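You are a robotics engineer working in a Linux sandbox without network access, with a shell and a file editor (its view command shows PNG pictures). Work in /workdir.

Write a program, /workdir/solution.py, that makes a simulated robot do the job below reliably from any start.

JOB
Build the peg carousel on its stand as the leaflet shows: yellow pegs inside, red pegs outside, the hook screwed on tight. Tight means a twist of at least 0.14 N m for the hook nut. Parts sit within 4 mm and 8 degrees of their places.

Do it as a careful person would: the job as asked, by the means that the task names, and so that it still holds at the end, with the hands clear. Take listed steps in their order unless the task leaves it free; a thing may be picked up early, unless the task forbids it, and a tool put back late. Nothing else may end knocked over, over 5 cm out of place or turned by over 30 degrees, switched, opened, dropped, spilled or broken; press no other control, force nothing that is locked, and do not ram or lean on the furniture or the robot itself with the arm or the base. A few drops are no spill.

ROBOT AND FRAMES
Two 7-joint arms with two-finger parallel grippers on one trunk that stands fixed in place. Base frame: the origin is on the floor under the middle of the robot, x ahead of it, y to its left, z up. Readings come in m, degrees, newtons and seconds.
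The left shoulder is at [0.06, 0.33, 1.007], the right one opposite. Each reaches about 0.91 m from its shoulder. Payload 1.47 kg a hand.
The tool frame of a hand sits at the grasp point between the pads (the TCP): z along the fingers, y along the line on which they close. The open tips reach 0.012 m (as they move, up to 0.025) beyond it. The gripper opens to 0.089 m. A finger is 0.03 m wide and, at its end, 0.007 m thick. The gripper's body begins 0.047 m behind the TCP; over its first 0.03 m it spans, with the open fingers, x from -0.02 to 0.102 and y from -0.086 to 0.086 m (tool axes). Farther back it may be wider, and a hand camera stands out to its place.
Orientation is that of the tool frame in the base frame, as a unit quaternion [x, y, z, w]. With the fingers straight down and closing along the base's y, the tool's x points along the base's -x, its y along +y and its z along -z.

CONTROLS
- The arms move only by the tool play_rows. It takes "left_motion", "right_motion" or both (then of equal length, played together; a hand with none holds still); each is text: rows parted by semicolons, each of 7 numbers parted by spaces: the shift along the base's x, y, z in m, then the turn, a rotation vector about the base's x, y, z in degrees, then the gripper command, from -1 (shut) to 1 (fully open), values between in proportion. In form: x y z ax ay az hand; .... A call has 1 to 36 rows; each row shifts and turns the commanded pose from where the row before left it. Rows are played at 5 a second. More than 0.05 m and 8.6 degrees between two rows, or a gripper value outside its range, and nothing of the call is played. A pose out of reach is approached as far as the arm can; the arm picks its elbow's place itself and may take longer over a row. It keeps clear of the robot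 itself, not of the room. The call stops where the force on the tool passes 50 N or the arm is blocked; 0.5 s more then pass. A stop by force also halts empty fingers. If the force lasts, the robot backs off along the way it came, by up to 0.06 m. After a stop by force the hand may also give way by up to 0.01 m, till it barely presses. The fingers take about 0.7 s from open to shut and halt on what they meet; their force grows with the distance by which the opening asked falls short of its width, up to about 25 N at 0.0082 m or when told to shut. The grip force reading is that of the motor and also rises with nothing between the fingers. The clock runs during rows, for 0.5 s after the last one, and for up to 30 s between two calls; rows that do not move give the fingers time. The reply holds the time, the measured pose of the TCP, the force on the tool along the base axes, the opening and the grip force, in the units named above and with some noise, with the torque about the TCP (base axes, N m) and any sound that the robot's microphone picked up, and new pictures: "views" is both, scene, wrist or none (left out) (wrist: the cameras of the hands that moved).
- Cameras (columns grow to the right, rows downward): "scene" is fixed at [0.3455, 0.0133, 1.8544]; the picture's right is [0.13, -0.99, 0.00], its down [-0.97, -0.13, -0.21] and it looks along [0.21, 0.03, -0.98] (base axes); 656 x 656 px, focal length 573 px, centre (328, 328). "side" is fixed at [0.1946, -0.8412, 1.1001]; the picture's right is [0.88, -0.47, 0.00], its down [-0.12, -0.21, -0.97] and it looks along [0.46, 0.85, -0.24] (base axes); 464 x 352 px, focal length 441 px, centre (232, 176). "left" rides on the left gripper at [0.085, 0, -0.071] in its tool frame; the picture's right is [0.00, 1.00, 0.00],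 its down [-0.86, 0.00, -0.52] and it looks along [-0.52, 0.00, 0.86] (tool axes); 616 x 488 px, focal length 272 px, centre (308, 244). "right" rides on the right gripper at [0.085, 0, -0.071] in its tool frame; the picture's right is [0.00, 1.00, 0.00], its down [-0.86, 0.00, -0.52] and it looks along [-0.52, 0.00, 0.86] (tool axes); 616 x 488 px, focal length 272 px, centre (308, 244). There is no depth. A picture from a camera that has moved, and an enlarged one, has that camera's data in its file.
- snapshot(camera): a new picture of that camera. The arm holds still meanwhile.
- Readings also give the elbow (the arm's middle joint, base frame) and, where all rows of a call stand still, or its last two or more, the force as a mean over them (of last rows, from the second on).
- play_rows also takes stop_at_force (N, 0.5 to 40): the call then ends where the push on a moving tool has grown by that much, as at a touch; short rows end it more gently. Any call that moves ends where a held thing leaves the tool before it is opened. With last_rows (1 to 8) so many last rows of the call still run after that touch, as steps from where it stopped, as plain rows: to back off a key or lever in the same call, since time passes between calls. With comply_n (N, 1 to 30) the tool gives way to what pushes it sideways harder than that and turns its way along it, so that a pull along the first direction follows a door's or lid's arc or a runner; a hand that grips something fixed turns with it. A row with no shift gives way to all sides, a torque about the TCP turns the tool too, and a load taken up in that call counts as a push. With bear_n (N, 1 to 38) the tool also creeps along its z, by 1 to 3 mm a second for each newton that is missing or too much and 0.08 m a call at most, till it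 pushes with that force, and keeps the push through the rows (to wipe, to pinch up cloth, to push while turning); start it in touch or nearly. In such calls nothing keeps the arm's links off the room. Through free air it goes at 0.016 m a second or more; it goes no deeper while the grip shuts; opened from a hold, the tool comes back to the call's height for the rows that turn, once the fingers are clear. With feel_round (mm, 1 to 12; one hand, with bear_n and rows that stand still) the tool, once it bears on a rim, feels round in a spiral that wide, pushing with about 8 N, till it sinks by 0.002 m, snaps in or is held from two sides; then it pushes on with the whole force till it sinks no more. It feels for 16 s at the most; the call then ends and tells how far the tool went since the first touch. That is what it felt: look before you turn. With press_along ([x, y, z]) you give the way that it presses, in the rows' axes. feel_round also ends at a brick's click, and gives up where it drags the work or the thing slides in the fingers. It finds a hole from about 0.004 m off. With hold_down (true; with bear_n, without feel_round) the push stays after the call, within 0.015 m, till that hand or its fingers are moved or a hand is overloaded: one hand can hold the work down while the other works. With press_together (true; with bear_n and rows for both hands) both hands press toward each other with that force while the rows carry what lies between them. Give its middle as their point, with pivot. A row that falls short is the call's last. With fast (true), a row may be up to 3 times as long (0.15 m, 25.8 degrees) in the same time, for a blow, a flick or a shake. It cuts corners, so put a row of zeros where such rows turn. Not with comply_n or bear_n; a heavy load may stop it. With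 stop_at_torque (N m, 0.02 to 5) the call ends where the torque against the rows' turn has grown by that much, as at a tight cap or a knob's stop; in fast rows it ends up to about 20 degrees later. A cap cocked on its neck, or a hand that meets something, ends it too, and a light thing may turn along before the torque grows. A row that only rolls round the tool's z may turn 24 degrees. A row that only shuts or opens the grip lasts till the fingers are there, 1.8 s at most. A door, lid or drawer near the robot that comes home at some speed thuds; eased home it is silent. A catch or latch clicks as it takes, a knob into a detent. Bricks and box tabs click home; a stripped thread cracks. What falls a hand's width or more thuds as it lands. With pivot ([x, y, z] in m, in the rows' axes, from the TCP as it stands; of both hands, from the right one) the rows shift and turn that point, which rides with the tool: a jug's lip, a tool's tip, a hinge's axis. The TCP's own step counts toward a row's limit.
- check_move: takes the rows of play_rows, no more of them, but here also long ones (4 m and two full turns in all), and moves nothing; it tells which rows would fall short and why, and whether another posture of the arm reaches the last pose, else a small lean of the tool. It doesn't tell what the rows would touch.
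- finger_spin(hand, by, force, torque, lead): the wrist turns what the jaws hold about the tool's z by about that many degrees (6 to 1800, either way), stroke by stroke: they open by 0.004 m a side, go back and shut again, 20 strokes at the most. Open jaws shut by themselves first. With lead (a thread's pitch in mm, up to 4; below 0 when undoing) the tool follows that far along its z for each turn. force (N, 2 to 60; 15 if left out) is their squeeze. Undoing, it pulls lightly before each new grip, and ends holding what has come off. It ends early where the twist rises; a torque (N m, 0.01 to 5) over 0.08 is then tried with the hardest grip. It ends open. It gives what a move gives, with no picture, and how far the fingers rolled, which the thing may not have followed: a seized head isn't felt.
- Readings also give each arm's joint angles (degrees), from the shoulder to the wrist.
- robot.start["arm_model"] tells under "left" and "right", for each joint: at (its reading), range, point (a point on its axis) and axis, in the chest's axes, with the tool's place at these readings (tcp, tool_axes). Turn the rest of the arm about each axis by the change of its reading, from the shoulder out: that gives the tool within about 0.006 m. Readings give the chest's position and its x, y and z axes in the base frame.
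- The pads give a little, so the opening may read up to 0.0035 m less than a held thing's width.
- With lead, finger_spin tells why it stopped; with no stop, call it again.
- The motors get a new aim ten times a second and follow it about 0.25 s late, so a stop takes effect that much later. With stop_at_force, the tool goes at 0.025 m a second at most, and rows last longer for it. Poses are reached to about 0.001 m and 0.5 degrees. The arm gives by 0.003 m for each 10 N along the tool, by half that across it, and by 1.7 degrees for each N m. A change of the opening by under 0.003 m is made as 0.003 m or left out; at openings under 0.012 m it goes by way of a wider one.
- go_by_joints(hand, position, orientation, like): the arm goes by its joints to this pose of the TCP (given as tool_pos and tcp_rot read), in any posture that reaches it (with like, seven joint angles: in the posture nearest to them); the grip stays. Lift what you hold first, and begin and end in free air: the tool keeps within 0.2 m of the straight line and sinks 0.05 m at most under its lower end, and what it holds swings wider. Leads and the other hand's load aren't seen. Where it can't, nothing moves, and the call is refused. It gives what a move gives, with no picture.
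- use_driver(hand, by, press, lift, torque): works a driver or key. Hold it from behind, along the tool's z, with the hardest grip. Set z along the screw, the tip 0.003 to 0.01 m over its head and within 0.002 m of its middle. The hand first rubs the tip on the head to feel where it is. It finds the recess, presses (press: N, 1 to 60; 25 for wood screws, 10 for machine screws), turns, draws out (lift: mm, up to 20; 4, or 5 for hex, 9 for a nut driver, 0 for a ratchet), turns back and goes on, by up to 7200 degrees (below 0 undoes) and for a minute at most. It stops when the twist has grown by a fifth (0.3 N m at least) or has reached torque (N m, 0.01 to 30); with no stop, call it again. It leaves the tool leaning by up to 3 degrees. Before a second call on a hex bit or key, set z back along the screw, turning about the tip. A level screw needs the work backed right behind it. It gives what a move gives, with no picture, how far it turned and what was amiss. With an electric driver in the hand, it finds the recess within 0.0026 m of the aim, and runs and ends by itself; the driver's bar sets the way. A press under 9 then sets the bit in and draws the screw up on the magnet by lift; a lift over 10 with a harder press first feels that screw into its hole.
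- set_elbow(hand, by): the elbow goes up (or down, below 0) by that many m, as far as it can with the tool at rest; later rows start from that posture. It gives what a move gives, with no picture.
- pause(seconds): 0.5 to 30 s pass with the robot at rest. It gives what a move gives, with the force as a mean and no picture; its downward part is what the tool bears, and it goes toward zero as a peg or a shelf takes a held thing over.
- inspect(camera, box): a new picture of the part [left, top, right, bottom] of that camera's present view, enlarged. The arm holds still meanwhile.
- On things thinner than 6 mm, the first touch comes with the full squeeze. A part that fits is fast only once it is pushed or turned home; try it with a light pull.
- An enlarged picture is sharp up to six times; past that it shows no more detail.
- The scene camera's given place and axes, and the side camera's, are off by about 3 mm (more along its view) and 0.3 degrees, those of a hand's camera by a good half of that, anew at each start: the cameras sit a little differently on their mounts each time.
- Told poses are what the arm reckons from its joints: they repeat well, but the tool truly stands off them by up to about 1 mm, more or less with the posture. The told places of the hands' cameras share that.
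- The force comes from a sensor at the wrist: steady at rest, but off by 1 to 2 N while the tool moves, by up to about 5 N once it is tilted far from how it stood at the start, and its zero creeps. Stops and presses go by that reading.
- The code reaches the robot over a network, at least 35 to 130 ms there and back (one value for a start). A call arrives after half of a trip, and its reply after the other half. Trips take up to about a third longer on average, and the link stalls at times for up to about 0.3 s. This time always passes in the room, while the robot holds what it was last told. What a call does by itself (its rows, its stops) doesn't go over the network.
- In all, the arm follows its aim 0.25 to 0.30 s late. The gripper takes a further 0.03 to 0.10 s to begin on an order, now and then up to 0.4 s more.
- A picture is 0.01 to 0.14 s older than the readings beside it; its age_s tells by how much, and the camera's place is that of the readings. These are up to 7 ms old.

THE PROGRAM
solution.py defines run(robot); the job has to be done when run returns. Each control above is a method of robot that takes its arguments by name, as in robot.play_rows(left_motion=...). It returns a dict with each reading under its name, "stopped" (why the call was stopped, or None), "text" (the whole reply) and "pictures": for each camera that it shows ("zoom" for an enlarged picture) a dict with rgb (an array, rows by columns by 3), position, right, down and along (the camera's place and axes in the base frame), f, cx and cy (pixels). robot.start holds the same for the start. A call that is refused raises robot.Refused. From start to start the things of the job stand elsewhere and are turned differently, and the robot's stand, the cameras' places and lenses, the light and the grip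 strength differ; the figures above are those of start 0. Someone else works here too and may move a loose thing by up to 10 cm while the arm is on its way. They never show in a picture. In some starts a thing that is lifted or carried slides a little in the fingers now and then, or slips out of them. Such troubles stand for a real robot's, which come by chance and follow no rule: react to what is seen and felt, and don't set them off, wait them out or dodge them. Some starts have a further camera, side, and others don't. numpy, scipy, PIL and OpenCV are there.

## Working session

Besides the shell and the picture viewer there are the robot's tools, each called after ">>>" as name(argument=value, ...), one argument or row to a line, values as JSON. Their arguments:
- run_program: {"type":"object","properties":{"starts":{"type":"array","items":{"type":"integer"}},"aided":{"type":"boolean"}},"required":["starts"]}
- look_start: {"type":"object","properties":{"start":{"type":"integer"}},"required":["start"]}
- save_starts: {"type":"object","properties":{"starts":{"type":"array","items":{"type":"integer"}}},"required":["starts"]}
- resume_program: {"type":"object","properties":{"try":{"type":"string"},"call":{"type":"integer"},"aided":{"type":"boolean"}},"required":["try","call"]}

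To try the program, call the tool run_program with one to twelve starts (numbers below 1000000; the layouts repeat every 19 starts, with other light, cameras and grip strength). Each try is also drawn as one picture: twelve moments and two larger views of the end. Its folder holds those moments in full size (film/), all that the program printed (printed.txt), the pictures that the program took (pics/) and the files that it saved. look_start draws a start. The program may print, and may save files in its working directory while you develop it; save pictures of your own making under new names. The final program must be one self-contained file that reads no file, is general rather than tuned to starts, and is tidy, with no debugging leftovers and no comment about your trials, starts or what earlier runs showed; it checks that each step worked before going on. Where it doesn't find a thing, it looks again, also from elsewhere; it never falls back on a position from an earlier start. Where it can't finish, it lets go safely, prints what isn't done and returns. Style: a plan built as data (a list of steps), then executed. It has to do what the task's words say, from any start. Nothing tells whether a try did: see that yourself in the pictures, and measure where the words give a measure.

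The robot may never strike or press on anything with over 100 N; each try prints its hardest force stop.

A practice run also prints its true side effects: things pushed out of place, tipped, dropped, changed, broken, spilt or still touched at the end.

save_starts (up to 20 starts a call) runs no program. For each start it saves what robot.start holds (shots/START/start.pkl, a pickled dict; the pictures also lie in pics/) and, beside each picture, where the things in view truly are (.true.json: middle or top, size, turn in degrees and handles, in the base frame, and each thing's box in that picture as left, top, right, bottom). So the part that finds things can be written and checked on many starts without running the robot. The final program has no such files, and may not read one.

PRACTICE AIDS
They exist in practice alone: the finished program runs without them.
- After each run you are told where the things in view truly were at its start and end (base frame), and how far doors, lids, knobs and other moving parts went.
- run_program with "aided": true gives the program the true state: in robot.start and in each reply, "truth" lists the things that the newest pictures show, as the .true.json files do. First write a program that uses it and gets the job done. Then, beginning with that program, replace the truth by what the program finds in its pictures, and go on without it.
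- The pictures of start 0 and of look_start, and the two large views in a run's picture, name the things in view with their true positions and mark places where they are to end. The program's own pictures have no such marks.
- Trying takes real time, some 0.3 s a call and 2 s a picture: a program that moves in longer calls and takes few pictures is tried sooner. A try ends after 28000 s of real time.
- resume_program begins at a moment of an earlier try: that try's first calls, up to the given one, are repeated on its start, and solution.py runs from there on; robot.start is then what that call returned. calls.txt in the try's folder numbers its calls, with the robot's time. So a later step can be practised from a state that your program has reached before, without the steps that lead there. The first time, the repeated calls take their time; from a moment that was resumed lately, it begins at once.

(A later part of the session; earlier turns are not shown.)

```bash
cd /workdir && cat src/70_site.py src/80_job.py
```

```text
# ---------------------------------------------------------------- what is where

SURE = 0.6
LOOSE_LAYER = 0.065


class Site:
    """The robot at the bench, with what it knows of the loose parts and of the carousel so far."""

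    def __init__(self, robot):
        self.rig = Rig(robot)
        self.hands = list(self.rig.hands.values())
        self.bench, self.loose, self.missed, self.surveys = None, [], [], 0
        self.hub = Seat(HUBS, None, np.eye(4))
        arms = [Seat(ARMS, self.hub, pose(turn(a), turn(a)[:, 0] * 0.022)) for a in range(0, 360, 60)]
        self.groups = {"every other slot": arms[::2], "the slots between": arms[1::2],
                       "the stud": [Seat(HOOKS, self.hub, pose(None, (0, 0, 0.012)))],
                       "the inner holes": [Seat(YELLOW_PEGS, arm, pose(None, (0.054, 0, 0.012))) for arm in arms],
                       "the outer holes": [Seat(RED_PEGS, arm, pose(None, (0.100, 0, 0.012))) for arm in arms]}
        self.seats = [seat for group in self.groups.values() for seat in group]

    @property
    def parts(self):
        return self.loose + [seat.part for seat in self.seats if seat.part]

    def others(self, *parts):
        """All known bodies but these parts."""
        left_out = [part.kind.shape for part in parts if part.kind is HUBS]
        return [body for body in self.bench.bodies if body[0] not in left_out] + [p.body for p in self.parts if p not in parts]

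    def clutter(self, *without):
        return Clutter(self.others(*without), self.bench.ground)

    def airspace(self, hand):
        """What a travelling hand keeps clear of: also the other hand and any part that is not where it was."""
        load = [hand.other.load.body] if hand.other.load else []
        return Clutter(self.others() + hand.other.bodies + load, lambda points: self.bench.ground(points) + LOOSE_LAYER)

    def go(self, hand, goal, opening=None):
        """Travels to the goal; where no straight way suits the arm, by way of its rest."""
        if hand.route(goal, self.airspace(hand)) is None:
            self.retire(hand)
            above = raised(goal, max(0, self.bench.mat[2, 3] + 0.27 - goal[2, 3]))
            if hand.route(goal, self.airspace(hand)) is None and np.isfinite(hand.chain.solve(above[None], 3)[1][0]):
                hand.swing(above)
        hand.travel(goal, self.airspace(hand), opening)

    def retire(self, hand):
        """Takes a hand to its rest, where it hides nothing and is in nobody's way."""
        if np.linalg.norm(hand.tool[:3, 3] - hand.rest[:3, 3]) < 0.01:
            return
        if self.bench and hand.route(hand.rest, self.airspace(hand)):
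            hand.travel(hand.rest, self.airspace(hand))
        elif self.bench:
            hand.move(raised(hand.tool, max(0.0, self.bench.mat[2, 3] + 0.27 - hand.tool[2, 3])))
        if abs(hand.reading("joint angles") - hand.chain.solve(hand.rest[None])[0][0]).max() > 25 and not hand.swing(hand.rest):
            hand.move(pose(hand.tool[:3, :3], blend(hand.tool, hand.rest, 0.5)[:3, 3]))
            hand.swing(hand.rest)

    def watch(self, hand, target, azimuth, elevation, distance):
        """Brings the hand's camera to look at the target; tells whether it could."""
        self.retire(hand.other)
        goal = hand.vantage(target, way(side_of(hand.name) * azimuth, elevation), distance, self.airspace(hand))
        if goal is not None:
            self.go(hand, goal)
        return goal is not None

    def find_bench(self):
        """Finds the hub and the mat, and on them and on the finger pads how the cameras sit."""
        for hand in self.hands:
            self.retire(hand)
        for camera in (self.rig.scene, self.rig.scene, *(hand.camera for hand in self.hands)):
            view = camera.take(camera.whole().centre, 1)
            hub, likeness = spot((hub_face, (0.045, 0.045)), "light", view, (0.62, 0, 0.82), (0.25, 0.35), range(0, 60, 6))
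            if likeness > 0.55:
                break
        else:
            raise Setback("the hub is not in sight")
        bare = (lambda p: (MAT.distance(p - UP * MM) < 0) & (RACKS.distance(p + UP * MM) > 0), (0.19, 0.47))
        mat = spot(bare, "mat", view, hub[:3, 3] - UP * HUB_HEIGHT, (0.1, 0.1), np.arange(-6, 7, 1.5))[0]
        self.bench = Bench(hub, mat)
        wide, close = [view], self.rig.scene.look(carry(hub, HUB.corners))
        for hand, (azimuth, elevation, distance) in itertools.product(self.hands, ((170, 62, 0.33), (110, 55, 0.19))):
            if self.watch(hand, hub[:3, 3], azimuth, elevation, distance):
                wide.append(hand.camera.take(hand.camera.whole().centre, 1))
                close += hand.camera.look(carry(hub, HUB.corners), 0.004)
        for view in wide[::-1]:
            view.balance(self.bench.grid(range(-150, 151, 20), range(-420, 421, 20)))
        level = stiffness(0.03, (0.03, 0.03, 10))
        for reaches, doubt in (((10, 7, 5, 3, 2, 1, 0, 0), 5 * MM), ((2, 1, 0, 0), None)):
            marks = [pad_mark(view) for view in wide if view.mount is not self.rig.scene.mount]
            hub_fit = fit(HUB, "light", hub, close, reaches=reaches, prior=level, doubt=doubt)
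            mat = pose(mat[:3, :3], (*mat[:2, 3], hub_fit.pose[2, 3] - HUB_HEIGHT))
            mat_fit = fit(MAT, "mat", mat, wide, reaches=reaches, prior=level, stride=2, doubt=doubt)
            calibrate([hub_fit, mat_fit], marks)
            hub, mat = hub_fit.pose, mat_fit.pose
        if hub_fit.score < SURE:
            raise Setback("the hub does not look as it should")
        self.bench = Bench(pose(turn(heading(hub[:, 0])), hub[:3, 3]),
                           pose(turn(heading(mat[:, 0])), (*mat[:2, 3], hub[2, 3] - HUB_HEIGHT)))
        self.hub.part = Part(HUBS, self.bench.hub)

    def refit(self, part, views, reaches=(2, 1, 0, 0), **options):
        """Measures a known part anew; tells whether the views bear it out."""
        found = fit(part.kind.shape, part.kind.colour, part.pose, views, self.others(part), reaches, **options)
        part.score = found.score
        if found.score > 0.4:
            part.pose = found.pose
        return found.score > 0.4

    def lacking(self, kind):
        return kind.count - sum(part.kind is kind for part in self.parts)

    def look_around(self, point):
        """Pictures of the table about a point, from three sides."""
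        hand = self.rig.hands["left" if point[1] > 0 else "right"]
        ring = carry(pose(None, point), box(range(-240, 241, 30), range(-270, 271, 30), (0, 60)) * MM)
        ring = ring[self.bench.over_table(ring) & ~self.bench.by_leaflet(ring)]
        views = []
        for azimuth, elevation in ((100, 50), (175, 62), (-100, 50)):
            if self.watch(hand, point, azimuth + 25 * ((self.surveys + 1) % 3 - 1), elevation, 0.36):
                views += hand.camera.look(ring, tiles=2)
        return views

    def survey(self):
        """Checks the known loose parts from above, and looks around until all the others are found."""
        for hand in self.hands:
            self.retire(hand)
        above = self.rig.scene.look(self.bench.grid(range(-207, 231, 40), range(-510, 511, 40), (-9, 60)), tiles=3)
        steady = stiffness(0.5 * MM, 0.5)
        for part in list(self.loose):
            seen = fit(part.kind.shape, part.kind.colour, part.pose, above, self.others(part), (2, 1, 0, 0), steady)
            if seen.expected > 15 and seen.score < 0.45:
                self.lose(part)
        halves, ends = list(self.bench.grid([0], (270, -270))), list(self.bench.grid((-90, 90), (100, -100)))
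        missed = [np.r_[point[:2].clip(halves[1][:2] - 0.13, halves[0][:2] + 0.13), halves[0][2]] for point in self.missed]
        views = list(above)
        for points in (missed[:2], halves, None, ends[:2], ends[2:]):
            doubtful = [part for part in self.loose if part.score < SURE]
            if not doubtful and not any(map(self.lacking, KINDS)):
                break
            points = [part.middle for part in doubtful[:2]] if points is None else points
            views += [view for point in points for view in self.look_around(point)]
            if points:
                self.search(views)
        self.missed, self.surveys = [], self.surveys + 1

    def search(self, views):
        self.loose = [part for part in self.loose if part.score >= SURE]
        found = []
        for kind in filter(self.lacking, KINDS):
            found += find_parts(kind, views, self.bench, self.others())[:self.lacking(kind)]
            self.loose += [part for part in found if part.kind is kind]
        for part in found:
            self.refit(part, views)

    def lose(self, part):
        """Forgets where a part is, but not where to look for it first."""
        self.missed.append(part.middle)
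        self.loose = [other for other in self.loose if other is not part]


def pad_mark(view):
    """Where the open finger pads are, and where a hand camera's view has them."""
    tool, blockers, view.blockers = view.told @ inverse(HAND_CAMERA), view.blockers, ()
    seen = fit(PADS, "black", tool, [view], reaches=(4, 3, 2, 1, 0, 0), prior=stiffness(0.005, 0.05), doubt=1e-5)
    view.blockers = blockers
    return view, tool[:3, 3], seen.pose[:3, 3]


# ---------------------------------------------------------------- handling the parts

class Job(Site):
    """Picks, passes and sets in the parts."""

    def pick_stations(self, parts, clutter=None):
        stations = []
        for part in parts:
            around = clutter or self.clutter(part)
            if all(around.spacing(part.kind.shape, raised(part.pose, d), MM) > -1.5 * MM for d in (0.012, 0.025, 0.045)):
                stations += [Station(hand, part, part.pose, around) for hand in self.hands]
        return stations

    def seat_stations(self, seat):
        clutter = self.clutter()
        return [Station(hand, seat, raised(seat.pose @ twin, seat.kind.slack), clutter)
                for hand in self.hands for twin in seat.kind.twins]

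    def parking_stations(self, part, hands):
        """Stations on bare stretches of the mat, for the part turned about the vertical only."""
        future = [(seat.kind.shape, seat.pose) for seat in self.seats if not seat.part]
        taken = np.vstack([carry(T, shape.cloud)[:, :2] for shape, T in self.others(part) + future if shape is not MAT])
        spots = self.bench.grid(range(-120, 101, 20), range(-400, 401, 20))
        spots = spots[np.linalg.norm(spots[:, :2] - self.bench.hub[:2, 3], axis=1) > 0.175 + part.kind.shape.radius / 2]
        extent = np.linalg.norm((part.corners - part.middle)[:, :2], axis=1).max()
        free = np.minimum(cKDTree(taken).query(spots[:, :2])[0] - extent, 0.035)
        cost = 60 * (0.035 - free) + 2 * np.linalg.norm(spots - part.middle, axis=1) + 3 * ramp(spots[:, 0], 0.6, 0.9)
        clutter, stations = self.clutter(part), []
        for k in np.argsort(cost)[:12:3]:
            for hand, yaw in itertools.product(hands, range(0, 360, 45)):
                R = turn(yaw) @ part.pose[:3, :3]
                at = pose(R, spots[k] - R @ part.kind.shape.middle)
                at = raised(at, spots[k, 2] + MM - carry(at, part.kind.shape.corners)[:, 2].min())
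                if clutter.spacing(part.kind.shape, at, 4 * MM) >= 4 * MM:
                    stations.append(Station(hand, part, at, clutter, cost[k]))
        return stations

    def plan(self, seats):
        """The best transfer of a loose part into one of these seats; hard seats get the first choice."""
        picks = self.pick_stations([part for part in self.loose if part.kind is seats[0].kind])
        places = [self.seat_stations(seat) for seat in seats]
        direct = [transfer for stations in places if picks and (transfer := direct_transfer(picks, stations))]
        best = max((t for t in direct if t.cost < 7), key=lambda t: t.cost, default=None)
        if best or not picks:
            return best
        spots = self.bench.grid([-90], (-110, 0, 110), (170, 220))
        passed = passed_transfer(picks, sum(places, []), self.airspace_ground(self.clutter()), spots)
        return min(direct + [passed] * bool(passed), key=lambda t: t.cost, default=None)

    def airspace_ground(self, clutter):
        return Clutter(clutter.bodies, lambda points: self.bench.ground(points) + LOOSE_LAYER)

    def close_in(self, hand, part, grip, back, prior):
        """From the hover: measures the part, goes down on it and shuts the fingers."""
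        before = part.pose
        if not self.refit(part, hand.camera.look(part.corners, 0.006), (4, 3, 2, 1, 0, 0, 0), prior=prior, doubt=0.1 * MM):
            raise Setback(f"the {part.kind.name} is not where it was")
        if part.score < 0.5 or np.linalg.norm(part.middle - carry(before, part.kind.shape.middle)) > 0.008:
            raise Setback(f"the {part.kind.name} does not lie as it did")
        tool = part.pose @ inverse(grip.pose)
        hand.move(shifted(tool, back * 0.05), shifted(tool, back * 0.016), step=0.012)
        hand.play([shifted(tool, back * d) for d in (0.011, 0.006, 0.002, 0)], stop_at_force=7)
        if np.linalg.norm(hand.tool[:3, 3] - tool[:3, 3]) > 3 * MM:
            raise Setback(f"the fingers were stopped short of the {part.kind.name}")
        hand.seize(part, grip)

    def pick(self, hold):
        hand, part = hold.hand, hold.station.target
        self.retire(hand.other)
        self.go(hand, shifted(part.pose @ inverse(hold.grip.pose), hold.back * HOVER), hold.opening * MM)
        try:
            self.close_in(hand, part, hold.grip, hold.back, stiffness((2 * MM, 2 * MM, 0.8 * MM), (1, 1, 3)))
        except Setback:
            self.lose(part)
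            raise
        self.loose.remove(part)
        hand.move(raised(hand.tool, HOVER), step=0.012)
        return hand

    def measure_load(self, hand, views):
        """Finds how the part now sits between the pads; returns how far its corners have moved."""
        part, before = hand.load, hand.load.corners
        slope = np.linalg.inv(twist_map(hand.tool @ pose(None, UP * 0.018), part.pose[:3, 3]))
        found = []
        for shift, degrees, reaches in ((3 * MM, 5, (3, 2, 1, 0, 0, 0)), (10 * MM, 25, (10, 8, 6, 5, 4, 3, 2, 1, 0, 0, 0))):
            prior = slope.T @ stiffness((shift, 0.4 * MM, shift), (0.8, degrees, 0.8)) @ slope
            found.append(fit(part.kind.shape, part.kind.colour, part.pose, views, self.others(), reaches, prior, doubt=0.1 * MM))
            if found[-1].score > 0.75:
                break
        best = max(found, key=lambda f: f.score)
        part.score = best.score
        if best.score < 0.45:
            raise Setback(f"the {part.kind.name} cannot be made out in the fingers")
        part.pose, hand.grip = best.pose, inverse(hand.tool) @ best.pose
        return np.linalg.norm(part.corners - before, axis=1).max()

    def hand_over(self, giver, step):
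        taker, part = step.taker, giver.load
        self.go(giver, step.pose @ inverse(giver.grip))
        if self.measure_load(giver, giver.camera.look(part.corners)) > 4 * MM:
            giver.move(step.pose @ inverse(giver.grip))
        tool = part.pose @ inverse(step.grip.pose)
        self.go(taker, tool @ pose(None, -UP * HOVER), (step.grip.width + PASS_PLAY) * MM)
        self.close_in(taker, part, step.grip, -tool[:3, 2], stiffness(1.2 * MM, 1))
        giver.release(round(giver.reading("opening") / MM) + PASS_PLAY)
        giver.move(giver.tool @ pose(None, -UP * HOVER), step=0.012)
        self.retire(giver)
        return taker

    def let_go(self, hand, hold):
        hand.release(hold.opening)
        hand.move(shifted(hand.tool, hold.back * HOVER), step=0.012)

    def sight_host(self, hand, host, views):
        """The host's pose as the hand's camera has it; where the load hides it, the hand steps aside to look."""
        start, prior = hand.tool, stiffness(1.0 * MM, (0.5, 1, 2) if host.kind is ARMS else (0.2, 0.2, 0.5))
        for aside in (0, 0.04, -0.04):
            if aside:
                look = raised(shifted(start, start[:3, 1] * (1, 1, 0) * aside), 0.01)
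                if hand.room(self.clutter(), look).min() < 0.005:
                    continue
                hand.move(raised(start, 0.01), look)
                views = hand.camera.look(carry(host.pose, host.kind.shape.edges[0]), 0.005)
            seen = fit(host.kind.shape, host.kind.colour, host.pose, views, self.others(host) + [hand.load.body],
                       (3, 2, 1, 0, 0, 0), prior, doubt=0.1 * MM)
            if seen.score > 0.5 and seen.expected > 35:
                return seen.pose
        raise Setback(f"the {host.kind.name} is not where it was")

    def line_up(self, hand, seat, twin, height):
        """Holds the part so high over its seat, as the hand's camera has both; returns the seat's pose."""
        part, host = hand.load, seat.host.part
        for _ in range(3):
            views = hand.camera.look(np.vstack([part.corners, carry(host.pose, host.kind.shape.edges[0])]), 0.005)
            moved = self.measure_load(hand, views)
            goal = self.sight_host(hand, host, views) @ seat.offset @ twin
            if hand.room(self.clutter(host), goal @ inverse(hand.grip))[1] < -MM:
                raise Setback(f"the {part.kind.name} has turned too far in the fingers")
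            hand.move(raised(goal, height) @ inverse(hand.grip))
            if moved < 5 * MM:
                return goal
        raise Setback(f"the {part.kind.name} does not stay put in the fingers")

    def lower(self, hand, goal, force):
        """Lowers the held part to a pose or until it touches; returns the height that is left."""
        height = (hand.load.pose - goal)[2, 3]
        steps = np.linspace(height, -0.5 * MM, 2 + int(height / 0.005))[1:]
        hand.play([raised(goal, z) @ inverse(hand.grip) for z in steps], stop_at_force=force)
        return (hand.load.pose - goal)[2, 3]

    def set_in(self, hand, hold):
        seat, part = hold.station.target, hand.load
        twin = inverse(seat.pose) @ raised(hold.station.pose, -seat.kind.slack)
        height = seat.kind.entry + 0.007
        self.go(hand, raised(seat.pose @ twin, height + 0.002) @ inverse(hand.grip))
        for _ in range(3):
            goal = self.line_up(hand, seat, twin, height)
            if self.lower(hand, goal, 6) < seat.kind.slack + 1.5 * MM:
                break
            hand.move(raised(goal, height) @ inverse(hand.grip))
        else:
            raise Setback(f"the {part.kind.name} does not go into its place")
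        part.pose, seat.part = goal, part
        self.let_go(hand, hold)
        self.check(seat, hand.camera.look(part.corners))

    def check(self, seat, views):
        part = seat.part
        if not self.refit(part, views, (4, 3, 2, 1, 0, 0, 0), prior=stiffness(1 * MM, 2), doubt=0.5 * MM):
            seat.part = None
            self.lose(part)
            raise Setback(f"the {part.kind.name} is not in its place")

    def set_down(self, hand, hold):
        part = hand.load
        self.go(hand, raised(hold.station.pose, 0.03) @ inverse(hand.grip))
        self.measure_load(hand, hand.camera.look(part.corners))
        self.lower(hand, raised(hold.station.pose, -MM), 3)
        self.let_go(hand, hold)
        self.loose.append(part)
        if not self.refit(part, hand.camera.look(part.corners), (4, 3, 2, 1, 0, 0, 0), prior=stiffness(2 * MM, 3)):
            self.lose(part)

    def park(self, part):
        """Moves a loose part out of the way; tells whether there was a way to."""
        picks = self.pick_stations([part])
        transfer = picks and direct_transfer(picks, self.parking_stations(part, self.hands))
        if transfer:
            self.set_down(self.pick(transfer.pick), transfer.place)
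        return bool(transfer)

    def shadowed(self, part):
        """Whether the finished carousel would keep the hands from the part."""
        if np.linalg.norm((part.middle - self.bench.hub[:3, 3])[:2]) > 0.25:
            return False
        finished = self.bench.clutter([(seat.kind.shape, seat.pose) for seat in self.seats])
        with_it, without = (best_holds(self.pick_stations([part], clutter), 1) for clutter in (finished, self.bench.clutter()))
        return bool(without) and (not with_it or with_it[0].cost > without[0].cost + 1.0)

    def make_room(self):
        waiting = [part for part in self.loose if self.shadowed(part)]
        for part in waiting * 2:
            if self.shadowed(part):
                self.park(part)

    def fill(self, group):
        while seats := [seat for seat in self.groups[group] if not seat.part]:
            transfer = self.plan(seats)
            if not transfer:
                raise Setback(f"no {seats[0].kind.name} can be brought to {group}")
            hand = self.pick(transfer.pick)
            for step in transfer.passes:
                hand = self.hand_over(hand, step)
            self.set_in(hand, transfer.place)
```

```bash
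cd /workdir && cat dev/build.sh dev/hook.py dev/common.py dev/x6.py dev/diag.sh dev/t_plan.py; ls dev runs
```

```text
#!/bin/bash
# build.sh [experiment files...]  -> solution.py with the dev hook;  RESUME="run n" to start from a checkpoint
cd /workdir && rm -f dev/resume.json
[ -n "$RESUME" ] && python -c "import json;d,n='$RESUME'.split();json.dump([d,int(n)],open('dev/resume.json','w'))"
cat src/*.py "$@" dev/hook.py > solution.py && python -c "import ast;ast.parse(open('solution.py').read())"


# ======== dev only
import pickle as _pk, time as _tm, sys as _sys, os as _os, json as _js, traceback as _tb
np.set_printoptions(precision=4,suppress=True,linewidth=170)
_LOG=None
def log(*a):
    global _LOG
    if _LOG is None: _LOG=open('diag.txt','w')
    print('[%d %.0f]'%(REC.n,REC.t),*a,file=_LOG,flush=True)
class _Rec:
    def __init__(s,r,start,n):
        s.r=r;s.start=start;s.Refused=r.Refused;s.f=open('log.pk','wb');s.n=n;s.t=0;s.t0=_tm.time();s.w('start',{},start)
    def w(s,name,k,rep):
        rep={a:b for a,b in rep.items() if a!='truth'};s.t=rep.get('t',s.t)
        if name!='start' and 'pictures' in rep: rep['pictures']={c:dict(p,rgb=cv2.imencode('.jpg',p['rgb'],[1,97,cv2.IMWRITE_JPEG_SAMPLING_FACTOR,cv2.IMWRITE_JPEG_SAMPLING_FACTOR_444])[1]) for c,p in rep['pictures'].items()}
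        _pk.dump((s.n,name,k,rep,_tm.time()-s.t0),s.f);s.f.flush();s.n+=1
    def __getattr__(s,name):
        def f(**k):
            try: rep=getattr(s.r,name)(**k)
            except s.Refused as e: log('REFUSED',name,e);raise
            s.w(name,k,rep)
            if rep.get('stopped'): log('   stop:',str(rep['stopped'])[:150])
            snd=[l for l in rep.get('text','').split('\n') if 'sound' in l.lower() or 'heard' in l.lower()]
            if snd: log('   sound:',snd)
            return rep
        return f
def ypr(T): return np.round(Rotation.from_matrix(T[:3,:3]).as_euler('ZYX',degrees=True),1)
def tw(A,B): return (np.r_[(inverse(A)@B)[:3,3]*1e3,np.degrees(Rotation.from_matrix(A[:3,:3].T@B[:3,:3]).as_rotvec())]).round(1)
def show(h): return '%s %s ax%s f%d p%d op%d lean%.0f c%.1f'%(h.hand.name[0],np.round(h.grip.family[0]).astype(int).tolist(),np.argmax(np.abs(h.grip.family[1])),h.grip.family[2],h.grip.family[3],h.opening-h.grip.width,lean(-(h.station.pose@inverse(h.grip.pose))[:3,2]),h.cost)
def _cams(j): return [j.rig.scene]+[h.camera for h in j.hands]
def _pt(p): return p and (p.kind.name,p.pose,p.score)
def save(j,tag):
    _os.makedirs('ck',exist_ok=True)
    _pk.dump(dict(hub=j.bench.hub,mat=j.bench.mat,mounts=[(c.mount.offset,c.mount.grey) for c in _cams(j)],loose=[_pt(p) for p in j.loose],seats=[_pt(s.part) for s in j.seats],
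        hands=[(h.asked,_pt(h.load),h.grip) for h in j.hands],missed=j.missed,tag=tag,extra={k:v for k,v in vars(j).items() if isinstance(v,(int,float,bool))}),open('ck/%d.pk'%(REC.n-1),'wb'));log('CK',REC.n-1,tag)
def restore(j,c):
    K={k.name:k for k in KINDS};P=lambda t:t and Part(K[t[0]],*t[1:])
    j.bench=Bench(c['hub'],c['mat']);j.hub.part=Part(HUBS,c['hub']);j.loose=[P(t) for t in c['loose']];j.missed=c['missed'];vars(j).update(c['extra'])
    for s,t in zip(j.seats,c['seats']): s.part=P(t)
    for cam,(o,g) in zip(_cams(j),c['mounts']): cam.mount.offset,cam.mount.grey=o,g
    for h,(a,p,g) in zip(j.hands,c['hands']): h.asked,h.load,h.grip=a,P(p),g
def _wrap(cls,name,before=None,after=None):
    f=getattr(cls,name,None)
    if f is None: return
    def g(s,*a,**k):
        x=before(s,*a) if before else None
        try: r=f(s,*a,**k)
        except Setback as e:
            if not hasattr(e,'seen'): e.seen=1;log('SETBACK in',name,':',e)
            raise
        if after: after(s,x,r,*a)
        return r
    setattr(cls,name,g)
_fit=fit;_FITS=[];_NF=[0]
def fit(*a,**k):
    f=_fit(*a,**k);_FITS[:]=_FITS[-3:]+[(a[0],f,a[4] if len(a)>4 else k.get('others',()))];return f
def shot(tag,n=1):
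    _os.makedirs('fits',exist_ok=True);items=_FITS[-n:]
    for v in dict.fromkeys(s.view for _,f,_ in items for s in f.sightings):
        im=v.rgb[...,::-1].astype('u1').copy()
        for shape,f,others in items:
            for s in f.sightings:
                if s.view is v:
                    w,nn,o=visible_edges(shape,s.pose,v,others,1)
                    for p,k in zip(v.project(w)[0],o): cv2.circle(im,tuple(((p-.5)*16).astype(int)),12,(0,255,0) if k else (255,0,255),-1,cv2.LINE_AA,4)
        cv2.putText(im,'%d %s '%(REC.n-1,tag)+' '.join('%.2f'%f.score for _,f,_ in items),(5,18),0,.6,(255,255,255),2)
        _NF[0]+=1;cv2.imwrite('fits/%04d_%s_%d.jpg'%(REC.n-1,tag,_NF[0]),im);break
def _refit(s,x,r,part,views,*a):
    if len(views)<3: log('   refit',part.kind.name,'%.2f'%part.score,_FITS[-1][1].expected,tw(x,_FITS[-1][1].pose));shot('refit')
def _instrument():
    _wrap(Job,'find_bench',None,lambda s,x,r:(log('bench',s.bench.hub[:3,3],ypr(s.bench.hub),(s.bench.mat-s.bench.hub)[:3,3]),save(s,'bench')))
    _wrap(Job,'survey',None,lambda s,x,r,*a:(log('survey',*[k.name+str(sorted(round(p.score*100) for p in s.loose if p.kind is k)) for k in KINDS]),save(s,'survey')))
    _wrap(Job,'look_around',lambda s,p:log('   look around',p.round(3)))
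    _wrap(Job,'plan',lambda s,*a:_tm.time(),lambda s,x,r,*a:log('plan',r and (r.pick.station.target.kind.name,r.pick.station.pose[:3,3].round(3),ypr(r.pick.station.pose).round(),show(r.pick),'->',round(heading((r.place.station.pose-s.bench.hub)[:3,3])),show(r.place),[round(q.cost,1) for q in r.passes]),'%.1fs'%(_tm.time()-x)))
    _wrap(Job,'park',lambda s,p,*a:log('park',p.kind.name,p.pose[:3,3].round(3)),lambda s,x,r,*a:save(s,'parked %s'%r))
    _wrap(Job,'refit',lambda s,p,*a:p.pose,_refit)
    _wrap(Job,'close_in',None,lambda s,x,r,h,*a:log('   seized %.1f'%(h.reading('opening')*1e3),h.reading('contact_force'),h.reading('grasp_force')))
    _wrap(Job,'pick');_wrap(Job,'go');_wrap(Job,'set_down')
    _wrap(Job,'hand_over',lambda s,*a:log('  pass'),lambda s,x,r,*a:save(s,'passed'))
    _wrap(Job,'measure_load',lambda s,h,v:h.grip,lambda s,x,r,h,v:(log('   in hand %.2f'%h.load.score,(twist_between(x,h.grip)*[1e3,1e3,1e3,57,57,57]).round(1)),shot('hand')))
    _wrap(Job,'line_up',lambda s,h,seat,twin,*a:seat.pose@twin,lambda s,x,r,h,*a:(log('   lined up %.2f'%_FITS[-1][1].score,tw(x,r),'left',tw(r,h.load.pose)),shot('line',2)))
    _wrap(Job,'lower',lambda s,h,*a:h.reading('contact_force'),lambda s,x,r,h,*a:log('   lowered, left %.1f'%(r*1e3),(h.reading('contact_force')-x).round(1),h.reading('torque')))
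    _wrap(Job,'set_in',None,lambda s,x,r,*a:save(s,'set in'))
    for n in ('screw_on','tighten','recover','inspect_all'): _wrap(Job,n,lambda s,*a,n=n:log(n),lambda s,x,r,*a,n=n:save(s,n))
_run=run
def run(robot):
    global REC
    _instrument();start,n=robot.start,0
    if _os.path.exists('/workdir/dev/resume.json'):
        d,n=_js.load(open('/workdir/dev/resume.json'));first=_pk.load(open('/workdir/runs/%s/log.pk'%d,'rb'))[3]
        start={**first,**{k:v for k,v in robot.start.items() if k!='pictures'}};c=_pk.load(open('/workdir/runs/%s/ck/%d.pk'%(d,n),'rb'));init=Job.__init__
        def again(s,r): init(s,r);restore(s,c)
        Job.__init__=again
    REC=_Rec(robot,start,n)
    try: _run(REC)
    except Exception: log(_tb.format_exc());raise
    finally: print('real %.0f s, cpu %.0f s, calls %d'%(_tm.time()-REC.t0,_tm.process_time(),REC.n))
import sys,glob,json,pickle,os,time
for _f in sorted(glob.glob('/workdir/src/*.py')): exec(compile(open(_f).read(),_f,'exec'))
sys.path.insert(0,'/workdir/dev')
from mont import montage
np.set_printoptions(precision=4,suppress=True,linewidth=170)
def picture(f):
    j=json.load(open(f[:-4]+'.json'));j['rgb']=cv2.imread(f)[...,::-1].copy();return j
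def draw(view,items,sc=1,im=None):
    im=cv2.resize(view.rgb[...,::-1].astype('u1'),None,fx=sc,fy=sc,interpolation=cv2.INTER_CUBIC) if im is None else im
    for shape,T,*rest in items:
        w,n,o=visible_edges(shape,T,view,rest[0] if rest else (),1)
        for p,k in zip(view.project(w)[0],o): cv2.circle(im,tuple(((p*sc-.5)*16).astype(int)),12,(0,255,0) if k else (255,0,255),-1,cv2.LINE_AA,4)
    return im
def ypr(T): return np.round(Rotation.from_matrix(T[:3,:3]).as_euler('ZYX',degrees=True),2)
def readlog(d):
    L=[];f=open(d+'/log.pk','rb')
    while True:
        try: L.append(pickle.load(f))
        except EOFError: return L
class Fake:
    class Refused(Exception): pass
    def __init__(s,start): s.start=start
def decode(p): return dict(p,rgb=cv2.imdecode(p['rgb'],1))
def load_views(d,lo=0,hi=10**9):
    L=readlog(d);rig=Rig(Fake(L[0][3]));V=[]
    for n,name,k,rep,t in L[1:]:
        if n>hi: break
        rig.readings.update(rep)
        if name=='inspect' and n>=lo:
            cam=rig.scene if k['camera']=='scene' else rig.hands[k['camera']].camera
            v=View(decode(rep['pictures']['zoom']),cam.mount,rig.blockers(cam.name));v.cam=cam.name;v.n=n;v.zoom=v.f/cam.first['f'];V.append(v)
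    return rig,V
_h=open('/workdir/dev/hook.py').read()
exec(_h[_h.index('def tw('):_h.index('def save(')]+_h[_h.index('def restore('):_h.index('def _wrap(')])
def job_at(run,n):
    d=glob.glob('/workdir/runs/'+run+'*')[0];L=readlog(d);j=Job(Fake(L[0][3]))
    for m,name,k,rep,t in L[1:]:
        if m<=n: j.rig.readings.update(rep)
    c=max(int(os.path.basename(f)[:-3]) for f in glob.glob(d+'/ck/*') if int(os.path.basename(f)[:-3])<=n)
    restore(j,pickle.load(open(d+'/ck/%d.pk'%c,'rb')));return j
def run(robot):
    j=Job(robot)
    for g in ("the slots between",): j.fill(g)
    seat=j.groups['the stud'][0]
    tr=j.plan([seat]);hand=j.pick(tr.pick)
    for st in tr.passes: hand=j.hand_over(hand,st)
    twin=inverse(seat.pose)@raised(tr.place.station.pose,-seat.kind.slack)
    j.go(hand,raised(seat.pose@twin,.020)@inverse(hand.grip))
    goal=j.line_up(hand,seat,twin,.018)
    save(j,'over stud');log(goal,hand.reading('joint angles'))
    j.lower(hand,goal,3)
    hand.camera.look(hand.load.corners);j.rig.call('inspect',camera='side',box=[150,100,330,260]) if 'side' in robot.start['pictures'] else 0
    save(j,'on stud')
#!/bin/bash
# diag.sh run [tail]
cat /workdir/runs/$1*/diag.txt | grep -v '^  File\|^    ' | sed 's/np.float64//g; s/array//g; s/stopped in row/row/; s/the force on the tool changed by as much as was asked.*/force/' | cut -c1-210 | tail -${2:-1000}
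exec(open('/workdir/dev/common.py').read())
KK={k.name:k for k in KINDS}
def show(h): return '%s %s ax%s f%d p%d op%d lean%.0f c%.1f'%(h.hand.name[0],np.round(h.grip.family[0]).astype(int).tolist(),np.argmax(np.abs(h.grip.family[1])),h.grip.family[2],h.grip.family[3],h.opening-h.grip.width,lean(-(h.station.pose@inverse(h.grip.pose))[:3,2]),h.cost)
def job_of(d):
    H,M,P=pickle.load(open(d+'/parts.pk','rb'))
    j=Job(Fake(readlog(d)[0][3]));j.bench=Bench(H,M);j.hub.part=Part(HUBS,H);j.loose=[Part(KK[n],T) for n,T in P];return j
def dry(j):
    t=time.time()
    for p in [p for p in j.loose if j.shadowed(p)]:
        picks=j.pick_stations([p]);tr=picks and direct_transfer(picks,j.parking_stations(p,j.hands))
        print('park',p.kind.name,((p.middle-j.bench.hub[:3,3])*1e3).round(),tr and (show(tr.pick),show(tr.place),within(j.bench.mat,tr.place.station.pose[:3,3]).round(3)),'%.1fs'%(time.time()-t));t=time.time()
        if tr: p.pose=tr.place.station.pose
    for g,S in j.groups.items():
        while seats:=[s for s in S if not s.part]:
            tr=j.plan(seats)
            if not tr: print('NO PLAN',g,len(seats));break
            p=tr.pick.station.target;s=tr.place.station.target
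            print(p.kind.name[:3],'%4.0f'%heading((s.pose-j.bench.hub)[:3,3]),show(tr.pick),'|',show(tr.place),['%.1f'%q.cost for q in tr.passes],'%.1fs'%(time.time()-t));t=time.time()
            j.loose.remove(p);s.part=p;p.pose=s.pose
if __name__=='__main__':
  for d in sys.argv[1:]: print(d);dry(job_of(d))
dev:
build.sh
col.pkl
common.py
diag.sh
dimfit.py
dims0.py
dims1.py
dims2.py
fits.py
grid.py
hook.py
hubs.pkl
kin0.py
m0.png
m1.png
mont.py
ortho_all.py
p0.pkl
p1.pkl
resume.json
t_cal.py
t_cal2.py
t_dbg.py
t_dbg2.py
t_dbg3.py
t_kin.py
t_plan.py
t_plan2.py
x1.py
x2.py
x3.py
x4.py
x5.py
x6.py
xlib.py

runs:
002_start0
003_start0
004_start0
005_start0
006_start0
007_start0
008_start14
008_start16
008_start17
008_start2
008_start6
008_start7
009_start0
010_start0
```

```bash
cd /workdir && cat src/20_vision.py
```

```text
# ---------------------------------------------------------------- pictures

def ramp(value, low, high):
    return np.clip((value - low) / (high - low), 0, 1)


COLOURS = {
    "blue": lambda warm, cool, level: ramp(cool - warm, 0.2, 0.38),
    "red": lambda warm, cool, level: ramp(warm + 0.8 * cool, 0.18, 0.42),
    "yellow": lambda warm, cool, level: ramp(-cool - 1.3 * abs(warm), 0.12, 0.34) * ramp(level, -1.3, -0.9),
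    "mat": lambda warm, cool, level: ramp(np.hypot(warm, cool), 0.17, 0.1),
    "white": lambda warm, cool, level: (ramp(warm + cool + 0.1 * np.maximum(level, 0), 0.04, 0.1) * ramp(level, -0.9, -0.6)
                                        * ramp(abs(warm - cool), 0.31, 0.21) * ramp(warm + cool, 0.3, 0.22)),
    "bench": lambda warm, cool, level: np.maximum(ramp(np.hypot(warm, cool) + np.maximum(warm + cool, 0), 0.14, 0.1),
                                                  ramp(warm - cool, 0.33, 0.39) * ramp(abs(warm + 0.8 * cool), 0.25, 0.15)),
    "glare": lambda warm, cool, level: ramp(level, 0.3, 0.5) * ramp(warm - cool, 0.3, 0.2),
    "light": lambda warm, cool, level: ramp(level + cool - np.percentile(level + cool, 97), -1.0, 0.0),
    "black": lambda warm, cool, level: ramp(level, -0.3, -0.65),
}


def sample(image, pixels):
    """The image's values at pixel places given as a grid (..., ..., 2)."""
    places = (pixels - 0.5).astype(np.float32)
    return cv2.remap(image, places, None, cv2.INTER_LINEAR, borderMode=cv2.BORDER_REPLICATE).astype(np.float32)


@dataclass(eq=False)
class Mount:
    """How a camera truly sits relative to its told pose, how far a view may still be off, and the offset's prior."""
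    offset: np.ndarray
    doubt: float
    prior: np.ndarray = None
    grey: np.ndarray = field(default_factory=lambda: np.float32([100, 96, 77]))


class View:
    """One picture with its camera; blockers are the robot's own bodies as (shape, pose)."""

    def __init__(self, picture, mount, blockers=()):
        self.mount, self.blockers = mount, blockers
        axes = np.column_stack([picture["right"], picture["down"], picture["along"]])
        self.told = pose(Rotation.from_matrix(axes).as_matrix(), picture["position"])
        self.f, self.centre = picture["f"], np.array([picture["cx"], picture["cy"]])
        self.rgb = cv2.GaussianBlur(picture["rgb"].astype(np.uint8), (0, 0), 0.7)
        self.size = np.array(self.rgb.shape[1::-1])
        self.maps = {}

    @property
    def pose(self):
        return self.told @ self.mount.offset

    @property
    def eye(self):
        return self.pose[:3, 3]

    def project(self, points):
        local = within(self.pose, points)
        depth = np.maximum(local[..., 2], 1e-3)
        return self.centre + self.f * local[..., :2] / depth[..., None], depth

    def rays(self, pixels):
        flat = (pixels - self.centre) / self.f
        return np.concatenate([flat, np.ones_like(flat[..., :1])], -1) @ self.pose[:3, :3].T

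    def at_height(self, pixels, z):
        rays = self.rays(pixels)
        return self.eye + rays * (z - self.eye[2]) / np.minimum(rays[..., 2:], -1e-6)

    def covers(self, middle, radius):
        """Whether a ball may reach into the picture."""
        pixel, depth = self.project(middle)
        return depth > 0.03 and (abs(pixel - self.size / 2) < self.size / 2 + radius * self.f / depth).all()

    def shows(self, points, others=(), border=3):
        """Which points lie in the picture, hidden neither by the robot nor by the other bodies."""
        pixels, depth = self.project(points)
        seen = (depth > 0.03) & (pixels > border).all(1) & (pixels < self.size - border).all(1)
        if seen.any():
            eye, sights = self.eye, points[seen] - self.eye
            ray = sights.mean(0)
            spread = np.sqrt(dot(sights - ray, sights - ray).max())
            for shape, T in (*self.blockers, *others):
                middle = T[:3, :3] @ shape.middle + T[:3, 3] - eye
                aside = middle - ray * min(max(middle @ ray / (ray @ ray), 0), 1)
                if aside @ aside < (shape.radius + spread) ** 2:
                    seen[seen] = shape.first_hit(within(T, eye), within(T, points[seen])) > 0.997
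        return seen

    def paint(self, mask, body, value, margin):
        """Fills the body's outline, widened by a margin in metres, into a mask."""
        shape, T = body
        for hull in shape.hulls:
            pixels, depth = self.project(carry(T, hull.points[hull.vertices]))
            if depth.min() > 0.03:
                outline = cv2.convexHull(pixels.astype(np.int32))
                cv2.fillConvexPoly(mask, outline, value)
                cv2.polylines(mask, [outline], True, value, 1 + int(2 * margin * self.f / depth.min()))

    def colour(self, name):
        """A map from 0 to 255 of how much each pixel has the named colour, judged against the mat's."""
        if name not in self.maps:
            red, green, blue = np.moveaxis(np.log(self.rgb / self.mount.grey + 0.075), -1, 0)
            self.maps[name] = (255 * COLOURS[name](red - green, blue - green, green)).astype(np.uint8)
        return self.maps[name]

    def balance(self, points):
        """Takes the mat's colour, as this view has it at these points, for the camera's grey."""
        seen = self.shows(points)
        if seen.sum() > 20:
            self.mount.grey, self.maps = np.median(sample(self.rgb, self.project(points[seen])[0][None])[0], axis=0), {}


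# ---------------------------------------------------------------- fitting a shape to pictures

@dataclass
class Sighting:
    """A thing's pose as one view has it: information matrix and the share of its outline that matches."""
    view: View
    pose: np.ndarray
    information: np.ndarray = field(default_factory=lambda: np.zeros((6, 6)))
    matched: int = 0
    expected: int = 0


def visible_edges(shape, T, view, others, stride):
    """The edge samples in sight: their points, outward picture normals and which are on the outline."""
    point, along, one, two = (a[::stride] for a in shape.edges)
    eye = within(T, view.eye)
    sight = eye - point
    sight /= np.linalg.norm(sight, axis=1, keepdims=True)
    facing = np.array([(one * sight).sum(1), (two * sight).sum(1)])
    rim = facing.prod(0) < 0
    keep = (rim | (facing.min(0) > 0.2) & ((one * two).sum(1) < 0.5)) & (abs((along * sight).sum(1)) < 0.97)
    point, along, one, two, sight, rim = (a[keep] for a in (point, along, one, two, sight, rim))
    out = np.cross(along, sight)
    out *= np.sign((out * (two + one * rim[:, None])).sum(1, keepdims=True) + 1e-9)
    out /= np.linalg.norm(out, axis=1, keepdims=True)
    beside = shape.first_hit(eye, point + 0.1 * MM * (one + two))
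    outline = np.isinf(shape.first_hit(eye, point + 1.0 * MM * out)) & np.isinf(beside) & rim
    world = carry(T, point)
    keep = beside > 0.999
    keep[keep] = view.shows(world[keep], others)
    pixels = view.project(world[keep])[0]
    tangent = view.project(carry(T, point + MM * along)[keep])[0] - pixels
    normal = tangent[:, ::-1] * (1, -1) / np.linalg.norm(tangent, axis=1, keepdims=True)
    normal *= np.sign(((view.project(carry(T, point + MM * out)[keep])[0] - pixels) * normal).sum(1, keepdims=True))
    return world[keep], normal, outline[keep]


def nearest_peak(strength, offsets, width, least):
    """Per row, the offset of the peak that is strongest once weighted toward zero; NaN for none."""
    middle = strength[:, 1:-1]
    peaks = (middle >= strength[:, :-2]) & (middle > strength[:, 2:]) & (middle > least)
    worth = np.where(peaks, middle * np.exp(-0.5 * (offsets[1:-1] / width) ** 2), -1)
    rows, best = np.arange(len(strength)), worth.argmax(1) + 1
    before, top, after = (strength[rows, best + k] for k in (-1, 0, 1))
    between = 0.5 * (before - after) / np.minimum(before - 2 * top + after, -1e-9)
    return np.where(peaks.any(1), offsets[best] + between * (offsets[1] - offsets[0]), np.nan)


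def edge_offsets(view, colour, pixels, normal, reach):
    """Pixels from each sample to the picture's edge: where a colour ends or, with no colour, any edge."""
    offsets = np.linspace(-reach, reach, 2 * int(np.clip(1.5 * reach, 6, 24)) + 1)
    gap = max(1.0, offsets[1] - offsets[0]) * (1.2 if colour else 0.7)
    places = pixels[:, None] + offsets[:, None] * normal[:, None]
    image = view.colour(colour) if colour else view.rgb
    step = sample(image, places - gap * normal[:, None]) - sample(image, places + gap * normal[:, None])
    if colour:
        return nearest_peak(step, offsets, 0.7 * reach, 64)
    return nearest_peak(np.linalg.norm(step, axis=2), offsets, 0.6 * reach, 7.0)


def measure(shape, colour, sighting, others, reach, stride=1):
    """Updates a sighting's information from the edges within reach (m); returns the pull on its pose.

    With no reach the final, fine search is made, which takes the creases too.
    """
    view, T = sighting.view, sighting.pose
    world, normal, outline = visible_edges(shape, T, view, others, stride)
    sighting.information, sighting.matched, sighting.expected = np.zeros((6, 6)), 0, 0
    if len(world) < 8:
        return np.zeros(6)
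    pixels, depth = view.project(world)
    scale = view.f / np.median(depth)
    if colour == "light":
        outline[:] = True
    span = max(3.0, (reach or 0.6 * MM) * scale)
    offset = edge_offsets(view, colour if reach else None, pixels, normal, span)
    if reach:
        offset[~outline] = np.nan
    close = abs(offset) < max(1.2, 0.35 * MM * scale)
    if not reach:
        close &= sample(view.colour(colour), (pixels - 0.7 * span * normal)[None])[0] > 100
    sighting.matched, sighting.expected = int((close & outline).sum()), int(outline.sum())
    found = np.isfinite(offset)
    if found.sum() < 8:
        return np.zeros(6)
    offset, world, normal, pixels, depth = (a[found] for a in (offset, world, normal, pixels, depth))
    pull = np.c_[normal * view.f, -((pixels - view.centre) * normal).sum(1)] / depth[:, None] @ view.pose[:3, :3].T
    slope = np.c_[pull, np.cross(world - T[:3, 3], pull)]
    noise = np.hypot(1.5, 0.3 * MM * scale)
    weight = stride / noise ** 2 / (1 + (offset / (0.3 * span)) ** 2) ** 2
    sighting.information = slope.T @ (slope * weight[:, None])
    return slope.T @ (weight * offset)


@dataclass(eq=False)
class Fit:
    pose: np.ndarray
    sightings: list

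    @property
    def expected(self):
        return sum(s.expected for s in self.sightings)

    @property
    def score(self):
        """The share of the outline in sight that the pictures bear out."""
        return sum(s.matched for s in self.sightings) / (self.expected + 5)

    @property
    def merit(self):
        """For choosing among fits on the same views: matched outline less a share of the unmatched."""
        return (self.score - 0.35) * self.expected


def fit(shape, colour, T, views, others=(), reaches=(4, 3, 2, 1, 0, 0, 0), prior=None, stride=1, doubt=None):
    """Refines pose T on the views; each view may be off by its mount's doubt. Reaches are in mm."""
    first, prior = T, stiffness(0.02, 30) if prior is None else prior
    middle = carry(T, shape.middle)
    sightings = [Sighting(view, T) for view in views if view.covers(middle, shape.radius)]
    others = [(other, at) for other, at in others
              if np.linalg.norm(carry(at, other.middle) - middle) < other.radius + shape.radius + 0.1]
    for reach in reaches:
        damping = stiffness(0.01, 12)
        total, pull, ties = prior + damping, prior @ twist_between(T, first), []
        for s in sightings:
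            own = measure(shape, colour, s, others, reach * MM, stride) + s.information @ twist_between(T, s.pose)
            slack = doubt or s.view.mount.doubt
            tie = stiffness(slack, 200 * slack)
            give = np.linalg.inv(s.information + tie)
            total = total + tie - tie @ give @ tie
            pull = pull + tie @ give @ own
            ties.append((give @ own, give @ tie))
        step = np.linalg.solve(total, pull)
        for s, (own, follow) in zip(sightings, ties):
            s.pose = nudged(T, own + follow @ step)
        T = nudged(T, step)
    return Fit(T, sightings)


def calibrate(fits, marks):
    """Finds the cameras' mounts, and with them the things' poses, that make all the sightings agree best.

    Marks are points whose place is known, as (view, place, place where the view has it).
    """
    mounts = list(dict.fromkeys(s.view.mount for f in fits for s in f.sightings))
    size = 6 * (len(mounts) + len(fits))
    cell = {item: slice(6 * k, 6 * k + 6) for k, item in enumerate(mounts + fits)}
    total, pull = np.eye(size), np.zeros(size)
    for mount in mounts:
        total[cell[mount], cell[mount]] += mount.prior
        pull[cell[mount]] -= mount.prior @ twist_between(np.eye(4), mount.offset)
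    for view, place, seen in marks:
        slope = -twist_map(view.pose, place)[:3] / (0.3 * MM)
        total[cell[view.mount], cell[view.mount]] += slope.T @ slope
        pull[cell[view.mount]] += slope.T @ (seen - place) / (0.3 * MM)
    for f in fits:
        for s in f.sightings:
            slope = np.zeros((6, size))
            slope[:, cell[f]], slope[:, cell[s.view.mount]] = np.eye(6), -twist_map(s.view.pose, f.pose[:3, 3])
            tie = stiffness(0.5 * MM, 0.2)
            weight = tie - tie @ np.linalg.solve(s.information + tie, tie)
            total += slope.T @ weight @ slope
            pull += slope.T @ weight @ twist_between(f.pose, s.pose)
    step = np.linalg.solve(total, pull)
    for mount in mounts:
        mount.offset = mount.offset @ nudged(np.eye(4), step[cell[mount]])
    for f in fits:
        f.pose = nudged(f.pose, step[cell[f]])


def from_above(view, colour, middle, half, cell):
    """The colour map as seen from straight above, on the level of the middle, and the place of each cell."""
    xs, ys = (np.arange(-h, h, cell) + m for h, m in zip(half, middle))
    places = np.stack(np.broadcast_arrays(xs[:, None], ys, middle[2]), -1)
    return sample(view.colour(colour), view.project(places)[0]), places


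def spot(covers, colour, view, middle, half, yaws, cell=2 * MM):
    """Searches the level of the middle for a flat pattern, given as a test of points; returns pose and likeness."""
    covers, extent = covers
    chart, places = from_above(view, colour, middle, np.add(half, extent), cell)
    chart += 50 * (np.indices(chart.shape).sum(0) % 2)  # a fine chequer keeps blank stretches from matching
    steps = [np.arange(-round(e / cell), round(e / cell) + 1) * cell for e in extent]
    grid = np.stack(np.broadcast_arrays(steps[0][:, None], steps[1], 0), -1)
    best = (-1, None)
    for yaw in yaws:
        pattern = covers(grid.reshape(-1, 3) @ turn(yaw)).reshape(grid.shape[:2]).astype(np.float32)
        likeness = cv2.matchTemplate(chart, cv2.GaussianBlur(pattern, (0, 0), 0.7), cv2.TM_CCOEFF_NORMED)
        at = np.unravel_index(likeness.argmax(), likeness.shape)
        if likeness[at] > best[0]:
            best = likeness[at], pose(turn(yaw), places[at] - grid[0, 0])
    return best[1], best[0]
```

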